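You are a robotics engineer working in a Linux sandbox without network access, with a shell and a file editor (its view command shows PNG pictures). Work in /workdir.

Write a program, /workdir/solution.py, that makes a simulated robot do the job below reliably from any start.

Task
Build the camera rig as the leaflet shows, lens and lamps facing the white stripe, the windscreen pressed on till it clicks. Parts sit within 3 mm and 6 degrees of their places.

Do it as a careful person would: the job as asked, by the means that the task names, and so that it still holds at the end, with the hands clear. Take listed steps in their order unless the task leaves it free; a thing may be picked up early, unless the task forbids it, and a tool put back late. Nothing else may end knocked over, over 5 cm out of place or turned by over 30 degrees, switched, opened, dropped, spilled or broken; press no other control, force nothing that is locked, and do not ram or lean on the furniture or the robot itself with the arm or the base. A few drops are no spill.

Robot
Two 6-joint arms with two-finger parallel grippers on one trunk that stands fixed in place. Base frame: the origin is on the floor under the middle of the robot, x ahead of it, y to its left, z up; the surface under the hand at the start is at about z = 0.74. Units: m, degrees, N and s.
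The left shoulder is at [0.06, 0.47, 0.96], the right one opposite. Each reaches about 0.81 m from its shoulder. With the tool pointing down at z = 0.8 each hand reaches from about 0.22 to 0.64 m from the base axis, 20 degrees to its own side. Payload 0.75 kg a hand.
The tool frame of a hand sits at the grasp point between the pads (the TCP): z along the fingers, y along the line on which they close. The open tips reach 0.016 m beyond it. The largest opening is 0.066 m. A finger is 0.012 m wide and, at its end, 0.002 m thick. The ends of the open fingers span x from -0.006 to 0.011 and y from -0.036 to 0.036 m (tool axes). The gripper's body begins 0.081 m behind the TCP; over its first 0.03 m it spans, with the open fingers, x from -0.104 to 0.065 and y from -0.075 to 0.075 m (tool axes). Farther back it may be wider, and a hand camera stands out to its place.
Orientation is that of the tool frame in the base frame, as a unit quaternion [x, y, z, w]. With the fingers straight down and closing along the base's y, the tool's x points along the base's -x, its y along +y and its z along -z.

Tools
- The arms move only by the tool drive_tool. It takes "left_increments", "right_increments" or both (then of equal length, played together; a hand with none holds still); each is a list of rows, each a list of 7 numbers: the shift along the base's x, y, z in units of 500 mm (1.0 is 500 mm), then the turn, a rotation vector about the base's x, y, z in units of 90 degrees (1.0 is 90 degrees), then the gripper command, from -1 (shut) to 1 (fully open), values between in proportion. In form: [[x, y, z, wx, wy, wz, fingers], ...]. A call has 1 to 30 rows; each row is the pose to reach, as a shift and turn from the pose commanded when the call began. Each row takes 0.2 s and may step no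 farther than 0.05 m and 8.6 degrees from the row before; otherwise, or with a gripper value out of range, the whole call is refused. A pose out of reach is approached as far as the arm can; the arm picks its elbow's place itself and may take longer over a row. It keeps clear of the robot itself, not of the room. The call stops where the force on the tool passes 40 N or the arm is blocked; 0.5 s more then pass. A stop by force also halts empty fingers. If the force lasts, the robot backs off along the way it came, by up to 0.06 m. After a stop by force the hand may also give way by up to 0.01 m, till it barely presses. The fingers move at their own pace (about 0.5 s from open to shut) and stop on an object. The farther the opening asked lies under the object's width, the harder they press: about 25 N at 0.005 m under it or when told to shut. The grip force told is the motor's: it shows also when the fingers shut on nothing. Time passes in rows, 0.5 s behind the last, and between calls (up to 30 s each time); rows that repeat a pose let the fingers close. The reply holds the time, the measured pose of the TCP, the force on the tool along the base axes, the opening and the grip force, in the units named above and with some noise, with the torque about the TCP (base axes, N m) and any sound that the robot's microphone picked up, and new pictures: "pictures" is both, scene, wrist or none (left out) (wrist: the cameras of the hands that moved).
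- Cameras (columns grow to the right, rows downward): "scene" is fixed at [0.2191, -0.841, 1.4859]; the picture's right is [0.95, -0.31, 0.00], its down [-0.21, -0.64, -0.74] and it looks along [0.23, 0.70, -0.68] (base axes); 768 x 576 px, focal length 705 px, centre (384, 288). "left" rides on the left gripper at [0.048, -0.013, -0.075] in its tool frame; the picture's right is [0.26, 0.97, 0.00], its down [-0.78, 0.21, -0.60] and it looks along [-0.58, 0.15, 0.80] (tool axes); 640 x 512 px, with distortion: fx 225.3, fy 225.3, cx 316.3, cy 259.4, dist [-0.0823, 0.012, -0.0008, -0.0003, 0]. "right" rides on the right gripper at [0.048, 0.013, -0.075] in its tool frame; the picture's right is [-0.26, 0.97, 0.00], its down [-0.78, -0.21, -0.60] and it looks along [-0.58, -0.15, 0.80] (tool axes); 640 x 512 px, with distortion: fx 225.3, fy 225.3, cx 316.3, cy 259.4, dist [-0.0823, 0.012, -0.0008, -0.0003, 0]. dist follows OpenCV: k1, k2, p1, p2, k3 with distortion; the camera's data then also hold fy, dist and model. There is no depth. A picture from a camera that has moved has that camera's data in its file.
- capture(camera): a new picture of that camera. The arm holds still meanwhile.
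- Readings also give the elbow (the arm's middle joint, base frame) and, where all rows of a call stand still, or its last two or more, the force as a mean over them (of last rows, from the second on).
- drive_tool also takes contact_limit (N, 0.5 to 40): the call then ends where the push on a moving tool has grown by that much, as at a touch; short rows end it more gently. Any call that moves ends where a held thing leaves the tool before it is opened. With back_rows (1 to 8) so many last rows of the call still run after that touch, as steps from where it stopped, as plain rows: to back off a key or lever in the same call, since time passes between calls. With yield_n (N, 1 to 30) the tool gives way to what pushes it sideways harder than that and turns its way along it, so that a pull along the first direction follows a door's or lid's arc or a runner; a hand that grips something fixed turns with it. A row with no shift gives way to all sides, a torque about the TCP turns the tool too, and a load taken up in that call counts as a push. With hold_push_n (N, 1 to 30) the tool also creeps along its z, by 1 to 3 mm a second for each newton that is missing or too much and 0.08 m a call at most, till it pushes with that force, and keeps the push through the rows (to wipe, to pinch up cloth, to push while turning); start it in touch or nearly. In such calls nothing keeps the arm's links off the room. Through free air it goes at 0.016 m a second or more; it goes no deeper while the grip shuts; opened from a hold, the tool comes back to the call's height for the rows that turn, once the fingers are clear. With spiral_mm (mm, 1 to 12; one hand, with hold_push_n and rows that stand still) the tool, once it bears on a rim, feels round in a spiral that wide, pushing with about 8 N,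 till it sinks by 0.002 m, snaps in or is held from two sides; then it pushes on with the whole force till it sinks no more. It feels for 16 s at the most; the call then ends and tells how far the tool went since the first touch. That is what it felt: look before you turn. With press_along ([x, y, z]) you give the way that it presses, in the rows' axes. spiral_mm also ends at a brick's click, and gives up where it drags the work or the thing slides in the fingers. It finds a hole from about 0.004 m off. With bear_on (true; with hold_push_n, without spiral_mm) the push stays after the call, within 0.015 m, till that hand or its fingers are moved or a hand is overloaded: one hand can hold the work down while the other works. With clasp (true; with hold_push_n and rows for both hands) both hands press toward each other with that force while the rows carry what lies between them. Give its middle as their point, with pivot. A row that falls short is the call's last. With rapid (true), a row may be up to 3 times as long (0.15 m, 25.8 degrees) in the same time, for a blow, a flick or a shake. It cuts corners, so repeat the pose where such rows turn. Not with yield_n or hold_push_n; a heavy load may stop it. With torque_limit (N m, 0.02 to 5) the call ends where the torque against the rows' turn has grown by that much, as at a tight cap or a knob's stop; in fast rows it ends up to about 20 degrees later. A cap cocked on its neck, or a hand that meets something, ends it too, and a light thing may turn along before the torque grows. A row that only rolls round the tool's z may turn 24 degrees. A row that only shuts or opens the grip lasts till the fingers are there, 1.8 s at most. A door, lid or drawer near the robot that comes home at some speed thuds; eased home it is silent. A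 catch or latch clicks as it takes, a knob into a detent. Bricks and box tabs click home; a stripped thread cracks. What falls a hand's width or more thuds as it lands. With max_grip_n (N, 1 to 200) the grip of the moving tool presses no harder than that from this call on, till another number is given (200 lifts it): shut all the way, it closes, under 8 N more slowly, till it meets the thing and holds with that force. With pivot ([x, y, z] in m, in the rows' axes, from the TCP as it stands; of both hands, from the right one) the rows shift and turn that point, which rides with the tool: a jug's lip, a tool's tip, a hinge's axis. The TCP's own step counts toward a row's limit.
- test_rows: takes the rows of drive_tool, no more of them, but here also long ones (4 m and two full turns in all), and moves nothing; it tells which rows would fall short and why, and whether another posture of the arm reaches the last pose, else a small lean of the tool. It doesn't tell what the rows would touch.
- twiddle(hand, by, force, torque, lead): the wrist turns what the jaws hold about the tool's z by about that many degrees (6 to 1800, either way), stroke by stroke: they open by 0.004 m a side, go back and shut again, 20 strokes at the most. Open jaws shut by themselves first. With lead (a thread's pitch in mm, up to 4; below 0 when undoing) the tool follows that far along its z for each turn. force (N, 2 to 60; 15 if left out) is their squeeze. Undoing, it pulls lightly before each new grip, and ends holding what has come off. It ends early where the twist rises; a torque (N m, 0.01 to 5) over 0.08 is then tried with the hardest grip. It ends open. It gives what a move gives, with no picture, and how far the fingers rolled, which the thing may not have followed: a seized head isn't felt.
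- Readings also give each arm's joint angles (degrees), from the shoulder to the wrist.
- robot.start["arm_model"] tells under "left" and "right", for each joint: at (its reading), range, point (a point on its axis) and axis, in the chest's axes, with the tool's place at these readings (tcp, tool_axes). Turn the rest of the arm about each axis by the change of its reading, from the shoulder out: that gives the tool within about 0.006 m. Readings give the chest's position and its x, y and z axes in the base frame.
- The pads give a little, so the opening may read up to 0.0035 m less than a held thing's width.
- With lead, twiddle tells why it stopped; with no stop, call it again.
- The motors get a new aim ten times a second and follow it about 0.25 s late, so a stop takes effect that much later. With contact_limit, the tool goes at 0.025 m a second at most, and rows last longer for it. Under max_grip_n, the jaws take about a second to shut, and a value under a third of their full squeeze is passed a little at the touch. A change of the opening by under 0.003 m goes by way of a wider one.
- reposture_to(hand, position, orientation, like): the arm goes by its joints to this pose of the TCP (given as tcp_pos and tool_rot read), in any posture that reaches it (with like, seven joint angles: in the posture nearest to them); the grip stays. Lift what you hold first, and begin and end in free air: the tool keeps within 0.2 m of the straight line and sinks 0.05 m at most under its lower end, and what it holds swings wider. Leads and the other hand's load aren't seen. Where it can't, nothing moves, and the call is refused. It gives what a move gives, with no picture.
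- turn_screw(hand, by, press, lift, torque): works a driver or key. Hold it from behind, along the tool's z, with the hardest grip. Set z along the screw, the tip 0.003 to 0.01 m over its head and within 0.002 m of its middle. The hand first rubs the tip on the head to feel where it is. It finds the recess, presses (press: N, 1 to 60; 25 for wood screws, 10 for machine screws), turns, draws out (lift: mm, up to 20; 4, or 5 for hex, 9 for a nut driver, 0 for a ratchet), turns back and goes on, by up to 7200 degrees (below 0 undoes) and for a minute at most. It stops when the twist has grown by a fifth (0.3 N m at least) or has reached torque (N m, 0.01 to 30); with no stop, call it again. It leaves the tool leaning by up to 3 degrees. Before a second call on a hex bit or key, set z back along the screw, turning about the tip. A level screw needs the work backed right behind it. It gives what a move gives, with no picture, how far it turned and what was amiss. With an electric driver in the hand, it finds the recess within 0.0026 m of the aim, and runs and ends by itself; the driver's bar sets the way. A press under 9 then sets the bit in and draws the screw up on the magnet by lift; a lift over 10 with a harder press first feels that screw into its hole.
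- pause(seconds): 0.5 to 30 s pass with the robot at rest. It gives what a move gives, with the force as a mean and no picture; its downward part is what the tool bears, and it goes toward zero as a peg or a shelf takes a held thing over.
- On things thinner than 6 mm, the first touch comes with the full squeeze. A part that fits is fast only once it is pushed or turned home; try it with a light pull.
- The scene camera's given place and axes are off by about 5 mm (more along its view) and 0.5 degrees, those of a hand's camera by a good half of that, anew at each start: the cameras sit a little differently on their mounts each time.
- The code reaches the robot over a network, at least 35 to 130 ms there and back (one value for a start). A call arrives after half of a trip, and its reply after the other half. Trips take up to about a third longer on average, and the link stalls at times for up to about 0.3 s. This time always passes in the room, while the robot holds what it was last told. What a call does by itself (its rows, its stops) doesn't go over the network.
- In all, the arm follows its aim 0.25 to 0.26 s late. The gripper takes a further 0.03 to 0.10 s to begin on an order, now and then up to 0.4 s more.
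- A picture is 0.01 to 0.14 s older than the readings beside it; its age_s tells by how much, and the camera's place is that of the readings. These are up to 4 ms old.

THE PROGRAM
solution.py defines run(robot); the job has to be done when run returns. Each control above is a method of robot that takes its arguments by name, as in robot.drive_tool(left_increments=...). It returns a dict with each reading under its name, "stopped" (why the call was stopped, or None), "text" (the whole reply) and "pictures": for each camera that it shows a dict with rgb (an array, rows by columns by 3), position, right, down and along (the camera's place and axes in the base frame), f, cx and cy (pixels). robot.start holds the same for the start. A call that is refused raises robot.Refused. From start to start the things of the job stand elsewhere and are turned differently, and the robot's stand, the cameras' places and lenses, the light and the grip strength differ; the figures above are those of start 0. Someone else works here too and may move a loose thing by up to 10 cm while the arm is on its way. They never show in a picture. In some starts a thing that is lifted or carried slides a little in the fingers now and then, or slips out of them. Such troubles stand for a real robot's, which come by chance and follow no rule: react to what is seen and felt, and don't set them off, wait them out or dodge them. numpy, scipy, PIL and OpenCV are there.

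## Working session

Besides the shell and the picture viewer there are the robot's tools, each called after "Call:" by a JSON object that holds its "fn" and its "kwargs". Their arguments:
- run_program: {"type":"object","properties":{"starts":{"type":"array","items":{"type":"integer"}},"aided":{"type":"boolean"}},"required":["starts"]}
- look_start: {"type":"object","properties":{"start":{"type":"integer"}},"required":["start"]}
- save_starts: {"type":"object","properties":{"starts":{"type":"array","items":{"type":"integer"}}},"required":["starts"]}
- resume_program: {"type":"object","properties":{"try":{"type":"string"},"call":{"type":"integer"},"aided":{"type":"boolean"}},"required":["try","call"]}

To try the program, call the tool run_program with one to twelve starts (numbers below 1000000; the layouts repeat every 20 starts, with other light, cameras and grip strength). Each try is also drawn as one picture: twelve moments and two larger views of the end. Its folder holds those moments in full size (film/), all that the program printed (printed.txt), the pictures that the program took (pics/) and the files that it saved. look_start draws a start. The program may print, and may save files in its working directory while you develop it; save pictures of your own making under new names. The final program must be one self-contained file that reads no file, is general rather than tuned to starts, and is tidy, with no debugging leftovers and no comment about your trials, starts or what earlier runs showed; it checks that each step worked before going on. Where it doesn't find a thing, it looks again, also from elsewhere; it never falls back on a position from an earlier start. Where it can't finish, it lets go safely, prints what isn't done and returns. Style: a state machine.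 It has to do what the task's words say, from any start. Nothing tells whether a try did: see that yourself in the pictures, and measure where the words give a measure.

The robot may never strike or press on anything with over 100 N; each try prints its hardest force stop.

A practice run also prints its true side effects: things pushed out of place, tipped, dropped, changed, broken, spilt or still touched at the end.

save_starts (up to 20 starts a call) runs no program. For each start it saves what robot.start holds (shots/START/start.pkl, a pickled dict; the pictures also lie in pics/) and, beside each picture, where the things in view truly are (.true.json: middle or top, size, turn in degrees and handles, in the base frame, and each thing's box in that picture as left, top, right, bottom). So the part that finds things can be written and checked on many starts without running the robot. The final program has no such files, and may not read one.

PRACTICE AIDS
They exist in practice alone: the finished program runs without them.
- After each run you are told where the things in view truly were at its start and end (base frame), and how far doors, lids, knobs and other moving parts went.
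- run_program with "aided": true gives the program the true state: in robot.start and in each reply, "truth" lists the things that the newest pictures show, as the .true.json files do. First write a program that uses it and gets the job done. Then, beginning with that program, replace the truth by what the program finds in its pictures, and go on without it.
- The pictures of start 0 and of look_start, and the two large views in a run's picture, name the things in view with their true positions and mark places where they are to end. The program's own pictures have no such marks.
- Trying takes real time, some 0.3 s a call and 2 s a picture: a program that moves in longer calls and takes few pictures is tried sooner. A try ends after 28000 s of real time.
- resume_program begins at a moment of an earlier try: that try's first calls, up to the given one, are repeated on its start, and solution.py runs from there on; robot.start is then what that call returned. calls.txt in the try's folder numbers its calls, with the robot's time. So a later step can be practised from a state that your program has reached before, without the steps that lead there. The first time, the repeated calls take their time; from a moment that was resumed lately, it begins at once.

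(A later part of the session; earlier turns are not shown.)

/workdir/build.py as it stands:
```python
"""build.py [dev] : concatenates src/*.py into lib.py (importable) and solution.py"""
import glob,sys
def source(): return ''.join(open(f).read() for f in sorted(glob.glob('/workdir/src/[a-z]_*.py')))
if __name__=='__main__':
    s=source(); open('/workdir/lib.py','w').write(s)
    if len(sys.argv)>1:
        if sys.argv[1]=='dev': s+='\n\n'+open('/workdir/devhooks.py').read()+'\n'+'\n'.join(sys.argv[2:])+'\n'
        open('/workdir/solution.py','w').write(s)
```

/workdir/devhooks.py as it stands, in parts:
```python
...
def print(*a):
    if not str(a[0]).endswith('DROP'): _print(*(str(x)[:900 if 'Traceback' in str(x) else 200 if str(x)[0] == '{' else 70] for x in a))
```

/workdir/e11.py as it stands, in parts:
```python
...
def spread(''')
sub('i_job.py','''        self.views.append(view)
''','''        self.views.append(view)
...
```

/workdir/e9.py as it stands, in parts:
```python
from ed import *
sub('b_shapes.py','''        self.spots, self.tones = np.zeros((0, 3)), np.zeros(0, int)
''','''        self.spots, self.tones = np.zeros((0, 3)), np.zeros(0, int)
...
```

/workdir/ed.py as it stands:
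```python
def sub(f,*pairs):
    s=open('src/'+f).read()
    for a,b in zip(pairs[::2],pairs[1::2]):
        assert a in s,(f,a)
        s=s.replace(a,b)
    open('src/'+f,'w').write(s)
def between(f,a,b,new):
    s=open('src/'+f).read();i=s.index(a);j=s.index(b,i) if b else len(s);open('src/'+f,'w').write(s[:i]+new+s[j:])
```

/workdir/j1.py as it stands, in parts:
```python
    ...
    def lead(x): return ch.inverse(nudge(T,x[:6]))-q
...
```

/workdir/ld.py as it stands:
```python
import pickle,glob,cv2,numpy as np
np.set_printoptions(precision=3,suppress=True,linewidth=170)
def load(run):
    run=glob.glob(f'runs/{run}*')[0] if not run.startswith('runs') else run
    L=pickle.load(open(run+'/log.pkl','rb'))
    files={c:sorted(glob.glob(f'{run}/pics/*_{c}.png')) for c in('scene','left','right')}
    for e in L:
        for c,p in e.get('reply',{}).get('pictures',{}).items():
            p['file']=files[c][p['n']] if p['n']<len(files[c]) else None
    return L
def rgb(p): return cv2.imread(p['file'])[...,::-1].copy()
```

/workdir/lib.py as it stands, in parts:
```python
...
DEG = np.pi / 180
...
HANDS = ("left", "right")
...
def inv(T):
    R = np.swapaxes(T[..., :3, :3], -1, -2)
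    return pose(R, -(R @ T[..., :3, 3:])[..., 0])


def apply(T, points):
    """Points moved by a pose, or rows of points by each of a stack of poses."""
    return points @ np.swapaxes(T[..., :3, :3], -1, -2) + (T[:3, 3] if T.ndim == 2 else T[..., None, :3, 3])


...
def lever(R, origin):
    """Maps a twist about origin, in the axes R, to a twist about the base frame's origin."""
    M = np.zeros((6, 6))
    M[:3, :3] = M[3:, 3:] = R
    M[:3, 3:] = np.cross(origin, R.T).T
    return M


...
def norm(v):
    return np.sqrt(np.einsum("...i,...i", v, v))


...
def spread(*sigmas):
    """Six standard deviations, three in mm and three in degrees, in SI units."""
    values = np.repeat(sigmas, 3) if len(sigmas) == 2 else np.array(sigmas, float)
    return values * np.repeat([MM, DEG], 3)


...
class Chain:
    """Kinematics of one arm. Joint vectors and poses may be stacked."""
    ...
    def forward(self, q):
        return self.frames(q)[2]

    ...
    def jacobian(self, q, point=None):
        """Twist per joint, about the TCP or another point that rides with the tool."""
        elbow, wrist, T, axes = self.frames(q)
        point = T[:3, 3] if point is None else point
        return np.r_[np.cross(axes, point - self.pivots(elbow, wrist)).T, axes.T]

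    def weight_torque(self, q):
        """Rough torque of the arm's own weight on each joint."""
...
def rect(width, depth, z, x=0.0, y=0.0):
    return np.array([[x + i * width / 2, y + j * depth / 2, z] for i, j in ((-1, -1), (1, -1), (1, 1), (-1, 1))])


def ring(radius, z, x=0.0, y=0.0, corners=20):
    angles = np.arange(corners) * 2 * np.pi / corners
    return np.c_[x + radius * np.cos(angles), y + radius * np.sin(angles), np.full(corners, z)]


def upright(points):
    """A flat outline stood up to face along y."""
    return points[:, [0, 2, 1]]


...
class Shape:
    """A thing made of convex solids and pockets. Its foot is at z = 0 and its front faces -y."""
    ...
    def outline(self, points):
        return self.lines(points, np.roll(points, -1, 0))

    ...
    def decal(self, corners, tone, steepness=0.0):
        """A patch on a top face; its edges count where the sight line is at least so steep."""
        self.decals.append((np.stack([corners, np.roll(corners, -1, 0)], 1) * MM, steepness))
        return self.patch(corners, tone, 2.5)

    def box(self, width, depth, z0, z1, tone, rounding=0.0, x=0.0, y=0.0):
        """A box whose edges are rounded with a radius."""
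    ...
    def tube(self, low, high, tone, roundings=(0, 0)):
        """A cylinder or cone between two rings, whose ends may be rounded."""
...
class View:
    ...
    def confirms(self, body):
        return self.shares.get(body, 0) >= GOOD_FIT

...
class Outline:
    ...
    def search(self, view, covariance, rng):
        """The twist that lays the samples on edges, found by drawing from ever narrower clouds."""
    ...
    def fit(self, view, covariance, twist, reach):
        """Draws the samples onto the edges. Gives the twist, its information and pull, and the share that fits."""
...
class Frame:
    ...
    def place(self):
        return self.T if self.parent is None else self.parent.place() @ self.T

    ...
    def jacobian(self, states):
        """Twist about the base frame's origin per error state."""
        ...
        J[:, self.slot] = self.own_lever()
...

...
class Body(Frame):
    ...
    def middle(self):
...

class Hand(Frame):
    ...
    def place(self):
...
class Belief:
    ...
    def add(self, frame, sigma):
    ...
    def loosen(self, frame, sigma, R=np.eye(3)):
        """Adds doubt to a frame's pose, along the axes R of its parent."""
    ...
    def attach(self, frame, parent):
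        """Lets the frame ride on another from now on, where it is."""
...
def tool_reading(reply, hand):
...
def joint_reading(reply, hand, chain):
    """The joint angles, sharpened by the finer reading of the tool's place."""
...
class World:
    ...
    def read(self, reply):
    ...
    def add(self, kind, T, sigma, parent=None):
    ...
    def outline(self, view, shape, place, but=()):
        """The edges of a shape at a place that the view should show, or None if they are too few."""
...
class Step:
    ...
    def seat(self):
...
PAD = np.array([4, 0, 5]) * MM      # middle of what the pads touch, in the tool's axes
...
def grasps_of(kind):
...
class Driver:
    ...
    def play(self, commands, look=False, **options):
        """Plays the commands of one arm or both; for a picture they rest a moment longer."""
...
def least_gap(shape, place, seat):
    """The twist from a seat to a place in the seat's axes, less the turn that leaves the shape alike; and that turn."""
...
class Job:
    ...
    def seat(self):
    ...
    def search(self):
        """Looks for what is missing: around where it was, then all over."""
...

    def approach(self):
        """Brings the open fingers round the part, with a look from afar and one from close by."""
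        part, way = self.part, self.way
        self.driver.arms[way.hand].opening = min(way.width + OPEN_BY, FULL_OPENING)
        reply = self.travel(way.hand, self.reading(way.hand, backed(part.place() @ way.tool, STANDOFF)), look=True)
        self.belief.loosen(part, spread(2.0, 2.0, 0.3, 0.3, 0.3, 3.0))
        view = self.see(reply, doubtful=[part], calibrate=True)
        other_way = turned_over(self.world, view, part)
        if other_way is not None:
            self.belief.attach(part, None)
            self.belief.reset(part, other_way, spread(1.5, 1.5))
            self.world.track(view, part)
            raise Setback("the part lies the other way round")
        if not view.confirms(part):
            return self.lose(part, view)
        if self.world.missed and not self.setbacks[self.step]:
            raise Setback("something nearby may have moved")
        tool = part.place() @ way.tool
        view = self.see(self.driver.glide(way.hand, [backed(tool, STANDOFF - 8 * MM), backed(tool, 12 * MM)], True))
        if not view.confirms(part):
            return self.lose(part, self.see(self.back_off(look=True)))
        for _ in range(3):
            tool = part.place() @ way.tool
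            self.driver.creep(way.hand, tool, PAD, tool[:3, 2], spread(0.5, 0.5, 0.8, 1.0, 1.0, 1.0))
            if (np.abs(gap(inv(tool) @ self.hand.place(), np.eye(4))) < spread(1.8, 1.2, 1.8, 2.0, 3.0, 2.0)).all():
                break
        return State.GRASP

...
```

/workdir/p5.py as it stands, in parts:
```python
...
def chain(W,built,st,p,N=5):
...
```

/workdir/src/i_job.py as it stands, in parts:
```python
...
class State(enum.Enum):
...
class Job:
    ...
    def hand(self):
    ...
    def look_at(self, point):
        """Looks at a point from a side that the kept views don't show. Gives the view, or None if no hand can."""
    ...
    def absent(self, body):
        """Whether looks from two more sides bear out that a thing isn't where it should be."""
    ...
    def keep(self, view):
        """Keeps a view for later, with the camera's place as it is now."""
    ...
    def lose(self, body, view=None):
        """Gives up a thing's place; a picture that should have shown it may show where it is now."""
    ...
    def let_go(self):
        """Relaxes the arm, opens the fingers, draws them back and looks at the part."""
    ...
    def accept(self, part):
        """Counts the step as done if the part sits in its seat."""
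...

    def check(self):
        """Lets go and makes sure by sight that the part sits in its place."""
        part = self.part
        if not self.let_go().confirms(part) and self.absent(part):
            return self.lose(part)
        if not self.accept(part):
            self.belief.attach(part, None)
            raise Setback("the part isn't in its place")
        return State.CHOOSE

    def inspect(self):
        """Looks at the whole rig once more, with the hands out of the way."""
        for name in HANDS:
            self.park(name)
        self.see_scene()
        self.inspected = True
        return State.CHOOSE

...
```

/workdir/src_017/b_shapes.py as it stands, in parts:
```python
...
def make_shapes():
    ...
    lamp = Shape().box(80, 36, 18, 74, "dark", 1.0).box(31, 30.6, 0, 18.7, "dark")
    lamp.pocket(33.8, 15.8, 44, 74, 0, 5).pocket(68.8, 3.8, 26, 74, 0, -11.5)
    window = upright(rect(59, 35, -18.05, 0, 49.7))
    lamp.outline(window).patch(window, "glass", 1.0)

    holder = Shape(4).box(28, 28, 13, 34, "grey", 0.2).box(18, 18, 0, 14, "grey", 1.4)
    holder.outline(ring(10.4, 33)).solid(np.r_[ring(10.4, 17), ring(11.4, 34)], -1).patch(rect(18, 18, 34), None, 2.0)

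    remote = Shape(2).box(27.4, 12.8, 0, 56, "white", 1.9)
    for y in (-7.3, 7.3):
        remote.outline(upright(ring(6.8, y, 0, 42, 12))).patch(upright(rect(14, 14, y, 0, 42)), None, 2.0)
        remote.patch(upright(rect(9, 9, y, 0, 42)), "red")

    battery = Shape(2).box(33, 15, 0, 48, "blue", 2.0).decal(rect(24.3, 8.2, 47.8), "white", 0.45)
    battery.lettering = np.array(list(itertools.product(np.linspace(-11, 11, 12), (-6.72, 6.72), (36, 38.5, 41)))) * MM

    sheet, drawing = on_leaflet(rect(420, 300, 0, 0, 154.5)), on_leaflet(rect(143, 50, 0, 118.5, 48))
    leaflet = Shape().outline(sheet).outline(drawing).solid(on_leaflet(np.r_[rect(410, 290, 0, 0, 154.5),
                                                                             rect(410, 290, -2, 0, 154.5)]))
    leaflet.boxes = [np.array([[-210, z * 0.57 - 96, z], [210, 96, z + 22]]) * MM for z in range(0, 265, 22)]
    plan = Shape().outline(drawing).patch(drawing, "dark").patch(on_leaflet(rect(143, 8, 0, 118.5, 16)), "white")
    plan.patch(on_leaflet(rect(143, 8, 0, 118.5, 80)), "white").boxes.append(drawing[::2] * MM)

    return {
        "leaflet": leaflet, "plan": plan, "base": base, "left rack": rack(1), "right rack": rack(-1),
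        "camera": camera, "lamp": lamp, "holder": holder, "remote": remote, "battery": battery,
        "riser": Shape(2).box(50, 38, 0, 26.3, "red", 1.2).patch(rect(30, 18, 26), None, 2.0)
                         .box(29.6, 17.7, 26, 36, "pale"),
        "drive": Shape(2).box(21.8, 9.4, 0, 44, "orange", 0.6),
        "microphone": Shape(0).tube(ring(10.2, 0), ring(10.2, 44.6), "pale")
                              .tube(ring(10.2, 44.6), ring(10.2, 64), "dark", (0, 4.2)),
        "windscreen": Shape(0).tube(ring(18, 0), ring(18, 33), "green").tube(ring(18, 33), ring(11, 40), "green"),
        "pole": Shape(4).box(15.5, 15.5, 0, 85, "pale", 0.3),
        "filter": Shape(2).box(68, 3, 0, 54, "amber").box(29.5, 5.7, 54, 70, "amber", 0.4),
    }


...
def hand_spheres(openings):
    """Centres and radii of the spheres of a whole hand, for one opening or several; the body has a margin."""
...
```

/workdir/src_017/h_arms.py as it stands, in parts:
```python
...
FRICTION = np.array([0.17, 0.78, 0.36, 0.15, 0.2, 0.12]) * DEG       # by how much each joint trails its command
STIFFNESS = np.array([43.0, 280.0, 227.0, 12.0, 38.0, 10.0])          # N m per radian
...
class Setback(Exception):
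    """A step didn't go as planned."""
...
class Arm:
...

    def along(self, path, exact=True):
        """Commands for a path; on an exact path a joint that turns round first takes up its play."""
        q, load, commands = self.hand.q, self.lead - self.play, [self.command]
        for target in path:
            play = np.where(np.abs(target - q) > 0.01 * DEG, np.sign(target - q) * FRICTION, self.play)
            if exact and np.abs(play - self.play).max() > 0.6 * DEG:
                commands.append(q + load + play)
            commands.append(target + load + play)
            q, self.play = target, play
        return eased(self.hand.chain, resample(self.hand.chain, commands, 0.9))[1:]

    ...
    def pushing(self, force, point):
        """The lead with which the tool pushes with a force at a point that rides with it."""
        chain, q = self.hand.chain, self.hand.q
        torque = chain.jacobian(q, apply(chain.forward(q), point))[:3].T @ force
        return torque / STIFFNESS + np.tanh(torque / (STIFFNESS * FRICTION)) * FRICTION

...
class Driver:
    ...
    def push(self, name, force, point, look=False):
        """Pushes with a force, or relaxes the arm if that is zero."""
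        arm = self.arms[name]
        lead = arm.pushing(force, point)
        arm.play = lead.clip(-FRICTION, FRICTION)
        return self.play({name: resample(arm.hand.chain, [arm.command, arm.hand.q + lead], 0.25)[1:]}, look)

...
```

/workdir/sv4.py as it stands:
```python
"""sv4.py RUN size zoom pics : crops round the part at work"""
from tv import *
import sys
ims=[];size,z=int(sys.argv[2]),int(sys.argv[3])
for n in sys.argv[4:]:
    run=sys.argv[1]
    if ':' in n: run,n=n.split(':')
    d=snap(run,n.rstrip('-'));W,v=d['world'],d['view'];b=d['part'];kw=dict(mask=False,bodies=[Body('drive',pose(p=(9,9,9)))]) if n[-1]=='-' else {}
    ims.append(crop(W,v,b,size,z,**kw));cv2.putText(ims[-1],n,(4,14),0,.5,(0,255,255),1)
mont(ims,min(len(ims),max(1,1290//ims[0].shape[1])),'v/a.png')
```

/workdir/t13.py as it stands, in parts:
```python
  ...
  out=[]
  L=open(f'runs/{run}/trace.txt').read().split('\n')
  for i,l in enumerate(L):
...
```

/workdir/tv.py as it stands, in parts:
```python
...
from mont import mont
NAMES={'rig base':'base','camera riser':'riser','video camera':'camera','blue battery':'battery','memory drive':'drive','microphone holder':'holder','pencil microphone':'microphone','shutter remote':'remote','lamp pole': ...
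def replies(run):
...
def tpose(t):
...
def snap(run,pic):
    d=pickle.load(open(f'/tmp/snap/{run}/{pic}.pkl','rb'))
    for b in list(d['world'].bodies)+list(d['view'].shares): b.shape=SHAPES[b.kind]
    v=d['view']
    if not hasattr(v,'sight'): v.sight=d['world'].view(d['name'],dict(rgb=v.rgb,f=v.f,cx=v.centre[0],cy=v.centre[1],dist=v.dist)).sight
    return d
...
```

```bash
cd /workdir && export OMP_NUM_THREADS=1 OPENBLAS_NUM_THREADS=1; cat > u6.py <<'E'
"""u6.py kinds : height errors of a loose fit in close views of parts at known heights, for other dims"""
from tv import *
import sys
def remote(w,d,r,by=7.3):
    S=Shape(2).box(w,d,0,56,'white',r)
    for y in(-by,by): S.outline(upright(ring(6.8,y,0,42,12)))
    return S
def mic(r,h,b,a=0): return Shape(0).tube(ring(r,0),ring(r,h),'pale',(a,0)).tube(ring(r,h),ring(r,64),'dark',(0,b))
def bat(w,d,r): return Shape(2).box(w,d,0,48,'blue',r).decal(rect(24.3,8.2,47.8),'white',.45)
C=dict(pole={k:Shape(4).box(k[0],k[0],0,85,'pale',k[1]) for k in ((15.5,.3),(16,1.5),(16,2),(16.2,1.5),(16.2,2))},
 drive={k:Shape(2).box(k[0],k[1],0,44,'orange',k[2]) for k in ((21.8,9.4,.6),(22,10,1),(22,10,1.5),(22,10,2))},
 remote={k:remote(*k) for k in ((27.4,12.8,1.9),(28,14,2.5),(28,14,3),(28,14,4))},
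 microphone={k:mic(*k) for k in ((10.2,44.6,4.2),(10,44.6,4.2),(10,44.6,3),(10.2,44,4.2),(10.2,46,4.2))},
 battery={k:bat(*k) for k in ((33,15,2),(33,15,1.5),(33.3,15.3,2))},
 filter={k:Shape(2).box(68,3,0,54,'amber').box(k[0],k[1],54,70,'amber',k[2]) for k in ((29.5,5.7,.4),(30,6,1),(30,6,1.5))})
rows=collections.defaultdict(list)
for run in sorted(os.listdir('/tmp/snap')):
    kind=None;want=[]
    for l in open(f'runs/{run}/trace.txt'):
        w=l.split()
        if w[2]=='==': kind=w[w.index('cost')-2]
        if w[2]=='see' and kind in C and len(w)>4 and w[4] in('seat','tool'): want.append(w[3])
    for n in want:
        if not os.path.exists(f'/tmp/snap/{run}/{n}.pkl'): continue
        s=snap(run,n);W,v,b=s['world'],s['view'],s['part']
        if b is None or b.kind not in C or b not in W.bodies or v.shares.get(b,0)<.5 or b.place()[2,2]<.99: continue
        seated=b.parent is not None and b.parent is s['built'].get(s['step'].host)
        P=b.place().copy()
        if seated: P=b.parent.place()@s['step'].seat@least_gap(b.shape,b.place(),b.parent.place()@s['step'].seat)[1]
        out=[]
        for k,S in C[b.kind].items():
            o=W.outline(v,S,P,[b])
            if o is None: break
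            R=inv(v.camera.place())[:3,:3];K=lever(R,np.zeros(3))@np.diag(spread(1.5,1.5,4,2,2,2)**2)@lever(R,np.zeros(3)).T
            tw,_,_,sh=o.fit(v,K,o.search(v,K,W.rng),2.5);out+=[(R.T@tw[:3])[2]*1e3,sh]
        else: rows[b.kind].append((seated,*out))
np.set_printoptions(precision=2,suppress=True,linewidth=200)
for kind,R in rows.items():
    R=np.array(R,float);print(kind,(R[:,0]==0).sum(),(R[:,0]==1).sum())
    for i,k in enumerate(C[kind]): print('  ',k,*['| mean %.2f sd %.2f max %.1f share %.2f'%(s[:,1+2*i].mean(),s[:,1+2*i].std(),np.abs(s[:,1+2*i]).max(),s[:,2+2*i].mean()) for s in (R[R[:,0]==0],R[R[:,0]==1]) if len(s)])
E
python u6.py
```

```text
remote 40 13
   (27.4, 12.8, 1.9) | mean 0.01 sd 0.91 max 2.3 share 0.75 | mean 1.35 sd 1.00 max 2.5 share 0.81
   (28, 14, 2.5) | mean -1.17 sd 1.04 max 4.6 share 0.75 | mean -0.17 sd 0.64 max 1.8 share 0.85
   (28, 14, 3) | mean -0.68 sd 0.87 max 3.2 share 0.77 | mean 0.49 sd 0.76 max 1.6 share 0.86
   (28, 14, 4) | mean 0.39 sd 0.86 max 2.2 share 0.79 | mean 1.97 sd 1.05 max 3.4 share 0.87
drive 35 12
   (21.8, 9.4, 0.6) | mean 0.09 sd 0.84 max 1.8 share 0.86 | mean 0.22 sd 0.65 max 1.5 share 0.77
   (22, 10, 1) | mean -0.35 sd 0.78 max 2.5 share 0.87 | mean 0.53 sd 0.51 max 1.3 share 0.80
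   (22, 10, 1.5) | mean 0.02 sd 0.71 max 2.1 share 0.87 | mean 0.32 sd 0.72 max 1.3 share 0.80
   (22, 10, 2) | mean 0.46 sd 0.63 max 2.1 share 0.86 | mean 0.48 sd 0.55 max 1.2 share 0.80
battery 72 30
   (33, 15, 2) | mean 0.28 sd 0.47 max 1.7 share 0.91 | mean 1.40 sd 0.97 max 3.5 share 0.89
   (33, 15, 1.5) | mean -0.28 sd 0.51 max 1.2 share 0.89 | mean 1.03 sd 0.93 max 3.3 share 0.88
   (33.3, 15.3, 2) | mean -0.45 sd 0.54 max 1.5 share 0.89 | mean 0.83 sd 0.90 max 3.1 share 0.90
microphone 30 14
   (10.2, 44.6, 4.2) | mean -0.44 sd 1.96 max 3.5 share 0.86 | mean -1.44 sd 0.82 max 2.8 share 0.88
   (10, 44.6, 4.2) | mean 0.40 sd 1.87 max 4.2 share 0.86 | mean -0.54 sd 0.72 max 1.4 share 0.88
   (10, 44.6, 3) | mean -0.62 sd 1.96 max 3.7 share 0.84 | mean -1.73 sd 1.01 max 3.1 share 0.84
   (10.2, 44, 4.2) | mean -0.78 sd 1.94 max 3.7 share 0.86 | mean -1.68 sd 0.99 max 3.1 share 0.86
   (10.2, 46, 4.2) | mean 0.53 sd 1.84 max 4.3 share 0.81 | mean -0.38 sd 0.46 max 0.9 share 0.86
pole 70 32
   (15.5, 0.3) | mean 0.73 sd 1.35 max 3.9 share 0.78 | mean 0.85 sd 1.68 max 6.0 share 0.86
   (16, 1.5) | mean 0.59 sd 0.82 max 2.6 share 0.79 | mean 0.71 sd 1.08 max 3.7 share 0.87
   (16, 2) | mean 1.20 sd 0.84 max 4.1 share 0.79 | mean 1.48 sd 0.95 max 3.2 share 0.88
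   (16.2, 1.5) | mean -0.07 sd 1.06 max 4.0 share 0.79 | mean 0.09 sd 1.15 max 3.3 share 0.87
   (16.2, 2) | mean 0.56 sd 0.85 max 3.0 share 0.80 | mean 0.75 sd 0.87 max 2.3 share 0.88
filter 48 14
   (29.5, 5.7, 0.4) | mean 0.14 sd 0.35 max 1.0 share 0.79 | mean 0.75 sd 0.59 max 1.6 share 0.84
   (30, 6, 1) | mean -0.05 sd 0.28 max 1.2 share 0.79 | mean 0.37 sd 0.63 max 1.4 share 0.86
   (30, 6, 1.5) | mean 0.24 sd 0.30 max 1.1 share 0.79 | mean 0.64 sd 0.66 max 1.7 share 0.85
```

```bash
cd /workdir && export OMP_NUM_THREADS=1 OPENBLAS_NUM_THREADS=1; cp -r src src_018; cat ed.py; cat > e14.py <<'E'
from ed import *
sub('b_shapes.py','box(27.4, 12.8, 0, 56, "white", 1.9)','box(28, 14, 0, 56, "white", 3.2)',
 'box(33, 15, 0, 48, "blue", 2.0)','box(33, 15, 0, 48, "blue", 1.7)',
 'box(21.8, 9.4, 0, 44, "orange", 0.6)','box(22, 10, 0, 44, "orange", 1.5)',
 '''tube(ring(10.2, 0), ring(10.2, 44.6), "pale")
                              .tube(ring(10.2, 44.6), ring(10.2, 64), "dark", (0, 4.2))''','''tube(ring(10, 0), ring(10, 44.8), "pale")
                              .tube(ring(10, 44.8), ring(10, 64), "dark", (0, 4.2))''',
 'box(15.5, 15.5, 0, 85, "pale", 0.3)','box(16.1, 16.1, 0, 85, "pale", 1.6)',
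 'box(29.5, 5.7, 54, 70, "amber", 0.4)','box(30, 6, 54, 70, "amber", 1.0)')
E
python e14.py; cat t9.py | head -30; grep -n FRICTION src/*
```

```text
def sub(f,*pairs):
    s=open('src/'+f).read()
    for a,b in zip(pairs[::2],pairs[1::2]):
        assert a in s,(f,a)
        s=s.replace(a,b)
    open('src/'+f,'w').write(s)
def between(f,a,b,new):
    s=open('src/'+f).read();i=s.index(a);j=s.index(b,i) if b else len(s);open('src/'+f,'w').write(s[:i]+new+s[j:])
from tv import *
import sys
def survey(s,use=None):
    R=replies(f'009_start{s}');W=World(R[0]);V=[];t=time.process_time()
    for i,r in enumerate(R):
        W.read(r)
        for c in HANDS+('scene',):
            if c not in r['pictures']: continue
            v=W.view(c,r['pictures'][c],i<3);v.name=c
            if c in HANDS: v.camera=W.belief.snapshot(v.camera)
            if not W.bodies and c in HANDS:
                find_base(W,v)
                if W.bodies: first=(i,c)
            V.append(v);W.observe(v)
    t1=time.process_time();take_stock(W,V);miss=W.lacking();return W,V,R,miss,first,t1-t,time.process_time()-t1
if __name__=='__main__':
  for s in sys.argv[1:]:
    W,V,R,miss,first,t0,t1=survey(s);B=truths(R);out=[];E=[]
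    Tb=[T for k,T in B if k=='base'][0];G=Tb@inv(W.of_kind('base')[0].place())
    for b in W.bodies:
        m=[gap(G@b.place(),T)*U for k,T in B if k==b.kind and norm((G@b.place())[:2,3]-T[:2,3])<.02]
        if not m: out.append(b.kind+str(b.place()[:3,3].round(2)));continue
        g=m[0];p=360/(b.shape.symmetry or 360000);g[5]=(g[5]+p/2)%p-p/2;E.append(np.abs(g))
        if abs(g[5])>4: out.append(f'{b.kind} yaw {g[5]:.0f}')
    print(s,first,'%.0f+%.0fs'%(t0,t1),'missing',miss,'base off',(gap(W.of_kind('base')[0].place(),Tb)*U).round(1)[[0,1,5]],'max err',np.max(E,0).round(1),*out,flush=True)
src/h_arms.py:5:FRICTION = np.array([0.17, 0.78, 0.36, 0.15, 0.2, 0.12]) * DEG       # by how much each joint trails its command
src/h_arms.py:41:            play = np.where(np.abs(target - q) > 0.01 * DEG, np.sign(target - q) * FRICTION, self.play)
src/h_arms.py:88:        return torque / STIFFNESS + np.tanh(torque / (STIFFNESS * FRICTION)) * FRICTION
src/h_arms.py:152:        arm.play = lead.clip(-FRICTION, FRICTION)
```

```bash
cd /workdir && export OMP_NUM_THREADS=1 OPENBLAS_NUM_THREADS=1; cat > j9.py <<'E'
"""j9.py RUNS : regression of the shoulder's and elbow's shortfall on load"""
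from tv import *
import sys
rows={1:[],2:[]}
for run in sorted(sum((glob.glob('runs/%s*'%a) for a in sys.argv[1:]),[])):
    if not os.path.exists(run+'/trace.txt'): continue
    L=pickle.load(open(run+'/log.pkl','rb'));st=L[0]['reply'];what={}
    for l in open(run+'/trace.txt'):
        w=l.split()
        if w[2] in('travel','creep','slide','push','grip'): what[int(w[0])]=(w[2],int(w[3]),w[4])
    for h in HANDS:
        ch=Chain(np.add(st["chest position"],st["arm_model"][h]["point"][1]),-1 if h=='left' else 1)
        for i in range(2,len(L)):
            e,p=L[i],L[i-1]
            if i not in what or i-1 not in what or h+'_increments' not in e['kw'] or h+'_increments' not in p['kw'] or 'lead' not in e or 'lead' not in p: continue
            if what[i][0]!='travel' or what[i-1][0]!='travel': continue
            q,q0=joint_reading(e['reply'],h,ch),joint_reading(p['reply'],h,ch);lead,play=e['lead'][h];play0=p['lead'][h][1]
            d=norm(ch.forward(q)[:3,3]-ch.forward(q0)[:3,3])
            for j in rows:
                if abs(q[j]-q0[j])<.3*DEG: continue
                t,t0=abs(ch.weight_torque(q)[j]),abs(ch.weight_torque(q0)[j]);s,s0=np.sign(play[j]),np.sign(play0[j])
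                rows[j].append((d,(lead[j]-play[j]+play[j]-play0[j])/DEG,s-s0,s*t-s0*t0,t-t0,(lead[j]-play[j])/DEG))
for j,R in rows.items():
  R=np.array(R)
  for lo,hi in((0,.07),(.07,.15),(.15,1),(0,1)):
    S=R[(R[:,0]>lo)&(R[:,0]<hi)];c=np.linalg.lstsq(S[:,2:5],S[:,1],rcond=None)[0];rev=S[:,2]!=0;res=S[:,1]-S[:,2:5]@c
    print('j%d'%(j+1),hi,len(S),'F0 %.2f F1 %.3f dsag %.3f'%tuple(c),'rms now %.2f -> %.2f; turning round %.2f -> %.2f'%(np.sqrt((S[:,5]**2).mean()),res.std(),np.sqrt((S[rev,5]**2).mean()),np.sqrt((res[rev]**2).mean())))
E
python j9.py 014 015 016 017 018
```

```text
j2 0.07 641 F0 0.25 F1 0.071 dsag 0.019 rms now 0.26 -> 0.23; turning round 0.38 -> 0.30
j2 0.15 170 F0 0.57 F1 0.029 dsag 0.020 rms now 0.29 -> 0.28; turning round 0.33 -> 0.31
j2 1 749 F0 0.62 F1 0.025 dsag 0.003 rms now 0.36 -> 0.34; turning round 0.37 -> 0.36
j2 1 1560 F0 0.48 F1 0.042 dsag 0.020 rms now 0.31 -> 0.30; turning round 0.37 -> 0.34
j3 0.07 643 F0 0.27 F1 0.024 dsag -0.073 rms now 0.42 -> 0.42; turning round 0.41 -> 0.41
j3 0.15 172 F0 0.27 F1 0.037 dsag 0.156 rms now 0.53 -> 0.52; turning round 0.54 -> 0.52
j3 1 752 F0 0.37 F1 0.023 dsag 0.144 rms now 0.63 -> 0.59; turning round 0.60 -> 0.55
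j3 1 1567 F0 0.25 F1 0.045 dsag 0.150 rms now 0.54 -> 0.52; turning round 0.54 -> 0.51
```

```bash
cd /workdir && export OMP_NUM_THREADS=1 OPENBLAS_NUM_THREADS=1; cat > e15.py <<'E'
from ed import *
sub('h_arms.py','''FRICTION = np.array([0.17, 0.78, 0.36, 0.15, 0.2, 0.12]) * DEG       # by how much each joint trails its command
''','''FRICTION = np.array([0.17, 0.33, 0.36, 0.15, 0.2, 0.12]) * DEG        # by how much each joint trails its command
LOAD_FRICTION = np.array([0, 0.06, 0, 0, 0, 0]) * DEG                 # and by how much more per N m
''','''    def along(self, path, exact=True):''','''    def friction(self, q):
        return FRICTION + LOAD_FRICTION * np.abs(self.hand.chain.weight_torque(q))

    def along(self, path, exact=True):''','np.sign(target - q) * FRICTION, self.play)','np.sign(target - q) * self.friction(target), self.play)',
'''        torque = chain.jacobian(q, apply(chain.forward(q), point))[:3].T @ force
        return torque / STIFFNESS + np.tanh(torque / (STIFFNESS * FRICTION)) * FRICTION''','''        bend = chain.jacobian(q, apply(chain.forward(q), point))[:3].T @ force / STIFFNESS
        return bend + np.tanh(bend / self.friction(q)) * self.friction(q)''',
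'''        lead = arm.pushing(force, point)
        arm.play = lead.clip(-FRICTION, FRICTION)''','''        lead, friction = arm.pushing(force, point), arm.friction(arm.hand.q)
        arm.play = lead.clip(-friction, friction)''')
between('i_job.py','    def check(self):','    def inspect(self):','''    def check(self):
        """Lets go and makes sure by sight, from more sides where one leaves doubt, that the part sits in its place."""
        part, view = self.part, self.let_go()
        self.keep(view)
        if not view.confirms(part) and self.absent(part):
            return self.lose(part)
        for _ in range(2):
            if self.accept(part):
                return State.CHOOSE
            self.belief.loosen(part, spread(1.0, 1.0, 3.0, 2.0, 2.0, 2.0))
            self.look_at(part.middle())
        self.belief.attach(part, None)
        if not self.accept(part):
            raise Setback("the part isn't in its place")
        return State.CHOOSE

''')
E
python e15.py; python t9.py 20 21 23 25 27 2>&1 | cut -c1-200 &  sleep 8; cd /workdir; python t9.py 29 31 33 36 38 2>&1 | cut -c1-200; wait
```

```text
20 (0, 'right') 4+22s missing {} base off [ 0.1  1.3 -0.1] max err [1.7 1.7 0.4 0.7 1.9 0.8] leaflet[ 0.84 -0.03  0.74]
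21 (0, 'right') 5+18s missing {} base off [ 4.   0.1 -0.1] max err [1.3 1.8 0.7 0.9 1.7 0.6] leaflet[0.75 0.01 0.74]
23 (0, 'left') 4+16s missing {} base off [2.5 0.5 0.3] max err [1.9 1.4 0.5 0.6 1.7 0.9] leaflet[0.69 0.   0.74]
25 (0, 'left') 4+17s missing {} base off [-2.5  2.  -0. ] max err [1.9 1.3 0.7 0.2 1.9 1.2] leaflet[ 0.73 -0.    0.74]
27 (0, 'left') 4+18s missing {} base off [-0.5 -2.5 -0.4] max err [1.7 1.4 0.7 0.4 1.7 0.8] leaflet[0.78 0.1  0.74]
29 (0, 'left') 4+22s missing {} base off [ 7.2 -0.6 -0.2] max err [2.7 1.5 0.5 0.5 1.6 1. ] leaflet[ 0.79 -0.06  0.74]
31 (0, 'right') 5+18s missing {} base off [ 2.9 -0.5  0.4] max err [3.3 2.3 0.4 0.7 1.9 2.2] leaflet[ 0.76 -0.07  0.74]
33 (0, 'left') 4+17s missing {} base off [-2.4  2.9  0.4] max err [3.  2.6 0.9 0.6 2.5 1.5] leaflet[0.76 0.03 0.74]
36 (0, 'right') 4+17s missing {} base off [ 9.2 -0.9  0.7] max err [3.3 2.3 0.5 0.6 2.1 1. ] leaflet[0.77 0.03 0.74]
38 (0, 'left') 4+19s missing {} base off [ 5.6 -1.  -0.4] max err [1.2 1.3 0.5 0.4 1.7 1.6] leaflet[ 0.79 -0.03  0.74] battery[ 0.49 -0.21  0.74]
```

```bash
cd /workdir && export OMP_NUM_THREADS=1 OPENBLAS_NUM_THREADS=1; for f in $(grep -l "fingers missed" runs/01[4-8]*/trace.txt); do echo "## $f"; grep -B7 -A1 "fingers missed" $f | grep -v -- '->' | sed 's/  */ /g' | cut -c1-130 | tail -6; done
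```

```text
## runs/015_start42/trace.txt
55 158 creep 2 tool 1.4 -2.9 0.9 0.5 0.0 -0.2 | F -1.5 -2.5 2.8 w 55.8
56 158 creep 1 tool -0.3 1.0 1.7 -0.6 -0.3 -0.0 | F -1.1 -0.1 1.4 w 55.9
57 160 grip 2 tool -0.5 1.4 1.9 -0.7 -0.4 0.1 | F -1.2 1.0 3.8 w 45.6
58 161 grip 2 tool -0.4 1.8 2.3 -0.8 -0.4 0.2 | F 0.1 0.9 0.9 w 55.8
58 161 SETBACK grasp the fingers missed the part
59 162 travel 5 tool 0.1 3.1 -55.7 -0.8 -0.5 0.3 | F 0.4 0.4 -2.9 w 55.6
## runs/016_start48/trace.txt
107 316 see l26 tool 0.3 -1.3 -12.6 0.4 -0.1 -0.5 | cam73 ris77
108 317 played 2 tool -0.8 1.1 0.5 -0.7 -0.1 0.1 | F -1.0 0.0 1.6 w 55.6
109 318 played 2 tool -0.8 0.7 0.7 -0.5 0.0 0.2 | F 0.3 -1.0 7.6 w 45.8
110 320 played 2 tool -1.2 0.9 0.9 -0.6 -0.1 0.3 | F -1.4 -0.4 1.1 w 56.0
110 320 SETBACK grasp the fingers missed the part
111 322 played 5 tool -0.9 -1.3 -56.1 -0.7 0.0 0.4 | F -1.0 -0.7 -2.0 w 56.0
## runs/017_start109/trace.txt
56 168 see l14 tool 0.2 0.3 -12.5 0.1 -0.1 0.3 | cam83 ris79
57 171 creep 2 tool -0.8 -0.9 -0.2 -0.3 -0.3 -0.2 | F -2.6 3.8 0.7 w 56.2
58 173 grip 2 tool -2.2 -1.2 0.5 -0.3 -0.3 0.0 | F -3.0 4.8 1.3 w 45.2
59 175 grip 2 tool -2.5 -1.6 0.7 -0.1 -0.3 -0.1 | F -2.0 3.6 1.9 w 55.4
59 175 SETBACK grasp the fingers missed the part
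60 177 travel 5 tool 0.0 0.4 -53.7 -0.3 0.1 0.1 | F 3.9 -4.7 -3.0 w 55.4
## runs/018_start124/trace.txt
33 110 creep 1 tool 1.0 1.7 0.7 -0.4 0.1 0.0 | F -1.1 -0.8 1.2 w 55.4
34 111 creep 1 tool -2.0 -0.0 0.7 0.2 -0.7 -0.0 | F 0.2 -1.1 1.3 w 55.4
35 112 grip 2 tool -2.0 -0.1 0.8 0.2 -0.8 -0.2 | F -0.6 -0.1 6.8 w 45.7
36 114 grip 2 tool -2.0 -0.3 1.2 0.2 -1.0 -0.4 | F 1.2 0.5 1.2 w 55.6
36 114 SETBACK grasp the fingers missed the part
37 115 travel 5 tool -1.7 -2.5 -56.7 0.7 -1.0 -0.2 | F -0.4 0.2 -2.9 w 55.6
## runs/018_start127/trace.txt
57 168 creep 2 tool -2.6 -1.1 -1.5 -0.0 -0.1 0.3 | F -0.9 -0.1 1.5 w 56.5
58 168 creep 1 tool -1.3 0.1 1.2 -0.3 0.2 0.0 | F -0.6 1.6 1.7 w 56.5
59 170 grip 2 tool -0.9 -0.1 1.7 -0.2 0.3 0.0 | F -2.1 1.2 0.3 w 45.6
60 171 grip 2 tool -0.5 -0.3 1.4 -0.1 0.4 -0.0 | F -2.8 1.5 0.7 w 55.6
60 171 SETBACK grasp the fingers missed the part
61 173 travel 6 tool 3.3 1.8 -55.1 -0.3 0.7 -0.3 | F 0.5 -0.1 -3.1 w 55.6
## runs/018_start133/trace.txt
26 85 see l14 tool -1.1 0.1 -14.0 -0.1 0.2 -0.5 | cam77 ris73
27 86 creep 2 tool -1.6 0.4 -0.3 -0.2 -0.6 0.0 | F -0.6 -0.6 2.2 w 56.3
28 88 grip 2 tool -0.9 1.7 0.1 -0.6 -0.5 -0.1 | F -0.8 0.5 6.3 w 45.5
29 89 grip 2 tool -0.6 1.6 0.6 -0.5 -0.5 0.2 | F -0.3 1.2 1.4 w 55.7
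29 89 SETBACK grasp the fingers missed the part
30 91 travel 5 tool 2.0 0.8 -53.1 -0.6 -0.5 0.3 | F 0.9 -0.6 -2.6 w 55.7
```

```bash
cd /workdir && export OMP_NUM_THREADS=1 OPENBLAS_NUM_THREADS=1; cat > j10.py <<'E'
from tv import *
import sys
out=[]
for run in sorted(sum((glob.glob('runs/%s*'%a) for a in sys.argv[1:]),[])):
    if not os.path.exists(run+'/trace.txt'): continue
    L=pickle.load(open(run+'/log.pkl','rb'));T=open(run+'/trace.txt').read().split('\n')[:-1]
    for j,l in enumerate(T):
        w=l.split()
        if w[2]=='==': i=w.index('cost');kind,h=w[i-2],w[i-1]
        if w[2:5]==['approach','->','GRASP'] and kind=='camera':
            n=int(w[0]);tool=tool_reading(L[n+1]['reply'],h);tr=[t for k in(n-1,n-2,n-3) for t in L[k]['reply'].get('truth',[]) if t['name']=='video camera']
            if not tr or tr[0]['tilt']>5: continue
            G=inv(tpose(tr[0])[1])@tool;p=apply(G,PAD)*1e3
            out.append((round(L[n+1]['reply'][h+'_width']*1e3,1),'%s:%d x%.0f z%.0f lean%.0f'%(run[14:],n,p[0],p[2],np.arctan2(G[0,2],-G[2,2])/DEG)))
print('; '.join('%s %s'%o for o in sorted(out,reverse=True)))
E
python j10.py 014 015 016 017 018; python sv4.py 018_start133 260 2 l14- l16- l17- l13-
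```

```text
45.8 48:108 x-30 z52 lean2; 45.7 124:34 x26 z53 lean-3; 45.6 42:56 x34 z49 lean-19; 45.6 127:58 x-31 z54 lean11; 45.5 133:27 x39 z54 lean-10; 45.2 109:57 x-42 z54 lean19; 41.9 47:71 x-32 z53 lean1; 41.9 41:107 x-36 z58 lean12; 41.9 135:28 x-36 z56 lean-2; 41.9 131:26 x34 z50 lean-8; 41.9 128:62 x-30 z53 lean2; 41.9 126:44 x37 z57 lean-29; 41.8 48:126 x-30 z53 lean2; 41.8 44:44 x30 z53 lean-3; 41.8 40:54 x32 z55 lean-19; 41.8 135:42 x-37 z56 lean-2; 41.8 130:48 x-27 z56 lean12; 41.8 126:32 x38 z56 lean-29; 41.8 125:29 x31 z53 lean1; 41.8 121:61 x-35 z57 lean31; 41.8 116:60 x31 z50 lean-17; 41.7 59:66 x30 z54 lean-20; 41.7 58:45 x30 z53 lean-10; 41.7 53:64 x39 z55 lean-10; 41.7 50:97 x-30 z54 lean11; 41.7 46:50 x34 z56 lean-20; 41.7 42:62 x36 z50 lean-19; 41.7 41:119 x-34 z53 lean29; 41.7 137:26 x33 z58 lean-13; 41.7 133:34 x38 z55 lean-10; 41.7 127:65 x-31 z56 lean11; 41.7 124:54 x28 z53 lean-3; 41.7 122:44 x36 z51 lean-19; 41.7 114:42 x-29 z56 lean-2; 41.7 112:45 x-34 z56 lean30; 41.6 133:59 x28 z54 lean-10; 41.6 131:83 x33 z50 lean-8; 41.6 128:51 x-31 z53 lean3; 41.6 125:43 x29 z54 lean1; 41.6 121:31 x34 z53 lean-0; 41.6 109:63 x-42 z54 lean19; 41.5 48:115 x-32 z51 lean2; 41.5 45:82 x31 z54 lean1; 41.5 124:40 x29 z54 lean-3; 41.5 119:53 x29 z55 lean-21; 41.5 104:49 x30 z54 lean-3; 41.4 121:44 x34 z54 lean1
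```

View /workdir/v/a.png

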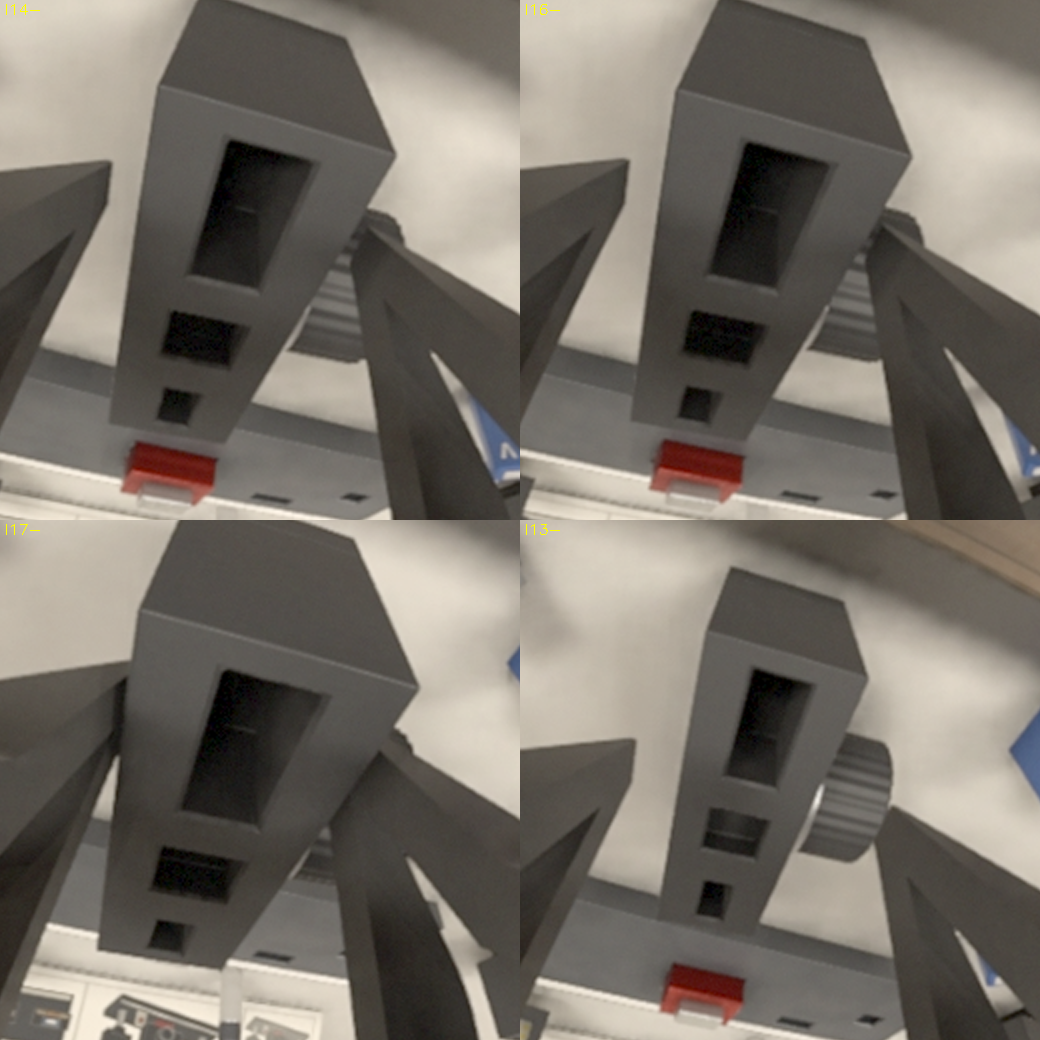

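```bash
cd /workdir && export OMP_NUM_THREADS=1 OPENBLAS_NUM_THREADS=1; cat > u7.py <<'E'
from tv import *
g=grasps_of('camera');k=g.widths==.042;P=apply(g.tools,PAD[None])[:,0]*1e3;lean=np.arctan2(g.tools[:,0,2],-g.tools[:,2,2])/DEG
c,r=hand_spheres(g.widths);C=apply(g.tools,c)
front=(C[...,1]<-.02)&(C[...,1]>-.04)
d=np.where(front,np.hypot(C[...,0],C[...,2]-.035)-r,9).min(1)*1e3
for l in range(-40,41,10):
    for flip in (1,-1):
        s=np.flatnonzero(k&(np.abs(lean-l)<1)&(P[:,0]>0)&(g.tools[:,0,0]*flip>0));s=s[np.argsort(g.costs[s])][:2]
        print(l,flip,*['(x%.0f z%.0f c%.1f d%.1f)'%(P[i,0],P[i,2],g.costs[i],d[i]) for i in s],end=' | ' if flip>0 else '\n')
E
python u7.py; sed -n '/^FINGER_/,/^def hand_spheres/p' src/b_shapes.py | head -50; sed -n '/^def hand_spheres/,$p' src/b_shapes.py | head -20
```

```text
-40 1 (x36 z55 c1.7 d29.7) (x37 z56 c2.9 d31.5) | -40 -1 (x37 z56 c2.9 d30.1) (x38 z58 c4.1 d32.1)
-30 1 (x35 z55 c1.7 d29.7) (x36 z57 c2.9 d31.4) | -30 -1 (x36 z57 c2.9 d29.3) (x37 z59 c4.1 d31.1)
-20 1 (x33 z53 c1.4 d28.0) (x34 z56 c1.7 d29.9) | -20 -1 (x35 z58 c2.9 d28.6) (x35 z59 c4.1 d30.2)
-10 1 (x33 z53 c1.4 d28.8) (x33 z56 c1.7 d30.3) | -10 -1 (x33 z58 c2.9 d28.1) (x34 z60 c4.1 d29.4)
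0 1 (x32 z53 c1.4 d28.8) (x32 z56 c1.7 d30.3) | 0 -1 (x32 z60 c4.1 d28.8) (x46 z33 c5.0 d36.3)
10 1 (x31 z56 c1.7 d29.6) (x31 z58 c2.9 d30.4) | 10 -1 (x46 z33 c5.0 d34.2) (x45 z36 c5.3 d34.6)
20 1 | 20 -1 (x46 z33 c5.0 d30.2) (x45 z36 c5.3 d31.1)
30 1 | 30 -1
40 1 | 40 -1
FINGER_HULLS = (
    np.array([[-1, -0.3, 17], [12, -0.3, 17], [-1, 2.5, 17], [12, 2.5, 17],
              [-22, 5, -40], [23, 3, -42], [-22, 12, -40], [-13, 24, -42], [19, 24, -42]]) * MM,
    np.array([[-22, 5, -40], [23, 3, -42], [28, 4, -48], [30, 5, -57], [22, 6, -75], [-22, 6, -62], [-19, 6, -75],
              [23, 24, -42], [28, 25, -48], [30, 26, -57], [20, 33, -75], [-15, 33, -75]]) * MM)
FINGER_EDGES = np.array([[[10.9, 0.55, 16.4], [1.45, 0.28, 15.75]], [[-1.13, 0.14, 15.55], [-20.7, 5.52, -38.8]],
                         [[9.29, 1.24, 13.9], [16.2, 15.7, -20.0]]])


def sphere_grid(xs, ys, zs, radius):
    return [(x, y, z, radius) for x in xs for y in ys for z in zs]


# Spheres (x, y, z, radius) that fill a finger, and the rest of the hand.
FINGER_SPHERES = np.array(
    sphere_grid((2, 6, 10), (1.2,), (15,), 1.2) + sphere_grid((0, 5, 10), (2.7,), (9,), 2.5)
    + sphere_grid((-2, 4, 10), (5,), (1,), 3.7) + sphere_grid((-5, 3, 10), (7.5,), (-9,), 5)
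    + sphere_grid((-8, 1, 10), (10.5,), (-22,), 7.5) + sphere_grid((-11, 1, 13), (15,), (-39,), 10)
    + sphere_grid((-8, 16), (19,), (-60,), 14)) * MM
HAND_SPHERES = np.array(
    sphere_grid((-20, 20), (-55, -28, 0, 28, 55), (-100,), 21) + sphere_grid((-85, -55), (-15, 15), (-102, -132), 21)
    + sphere_grid((48,), (-12, 12), (-92,), 19) + sphere_grid((0,), (-35, 35), (-130,), 38)
    + sphere_grid((0,), (0,), (-165, -205), 42)) * MM
PLATFORM = np.array([[-0.25, -0.61, 0.78], [0.18, 0.61, 0.835]])        # the plate that the arms stand on
BOTH_FINGERS = np.array([[1, 1, 1], [1, -1, 1]])


def on_fingers(points, opening):
    """Points of the finger model on both fingers, in the tool's axes."""
    return np.stack([(points + [0, opening / 2, 0]) * side for side in BOTH_FINGERS])


def hand_spheres(openings):
def hand_spheres(openings):
    """Centres and radii of the spheres of a whole hand, for one opening or several; the body has a margin."""
    spheres = np.r_[FINGER_SPHERES, FINGER_SPHERES * [1, -1, 1, 1], HAND_SPHERES + [0, 0, 0, 4 * MM]]
    side = np.repeat([1, -1, 0], [len(FINGER_SPHERES), len(FINGER_SPHERES), len(HAND_SPHERES)])
    return spheres[:, :3] + np.multiply.outer(openings, np.outer(side, [0, 0.5, 0])), spheres[:, 3]
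```

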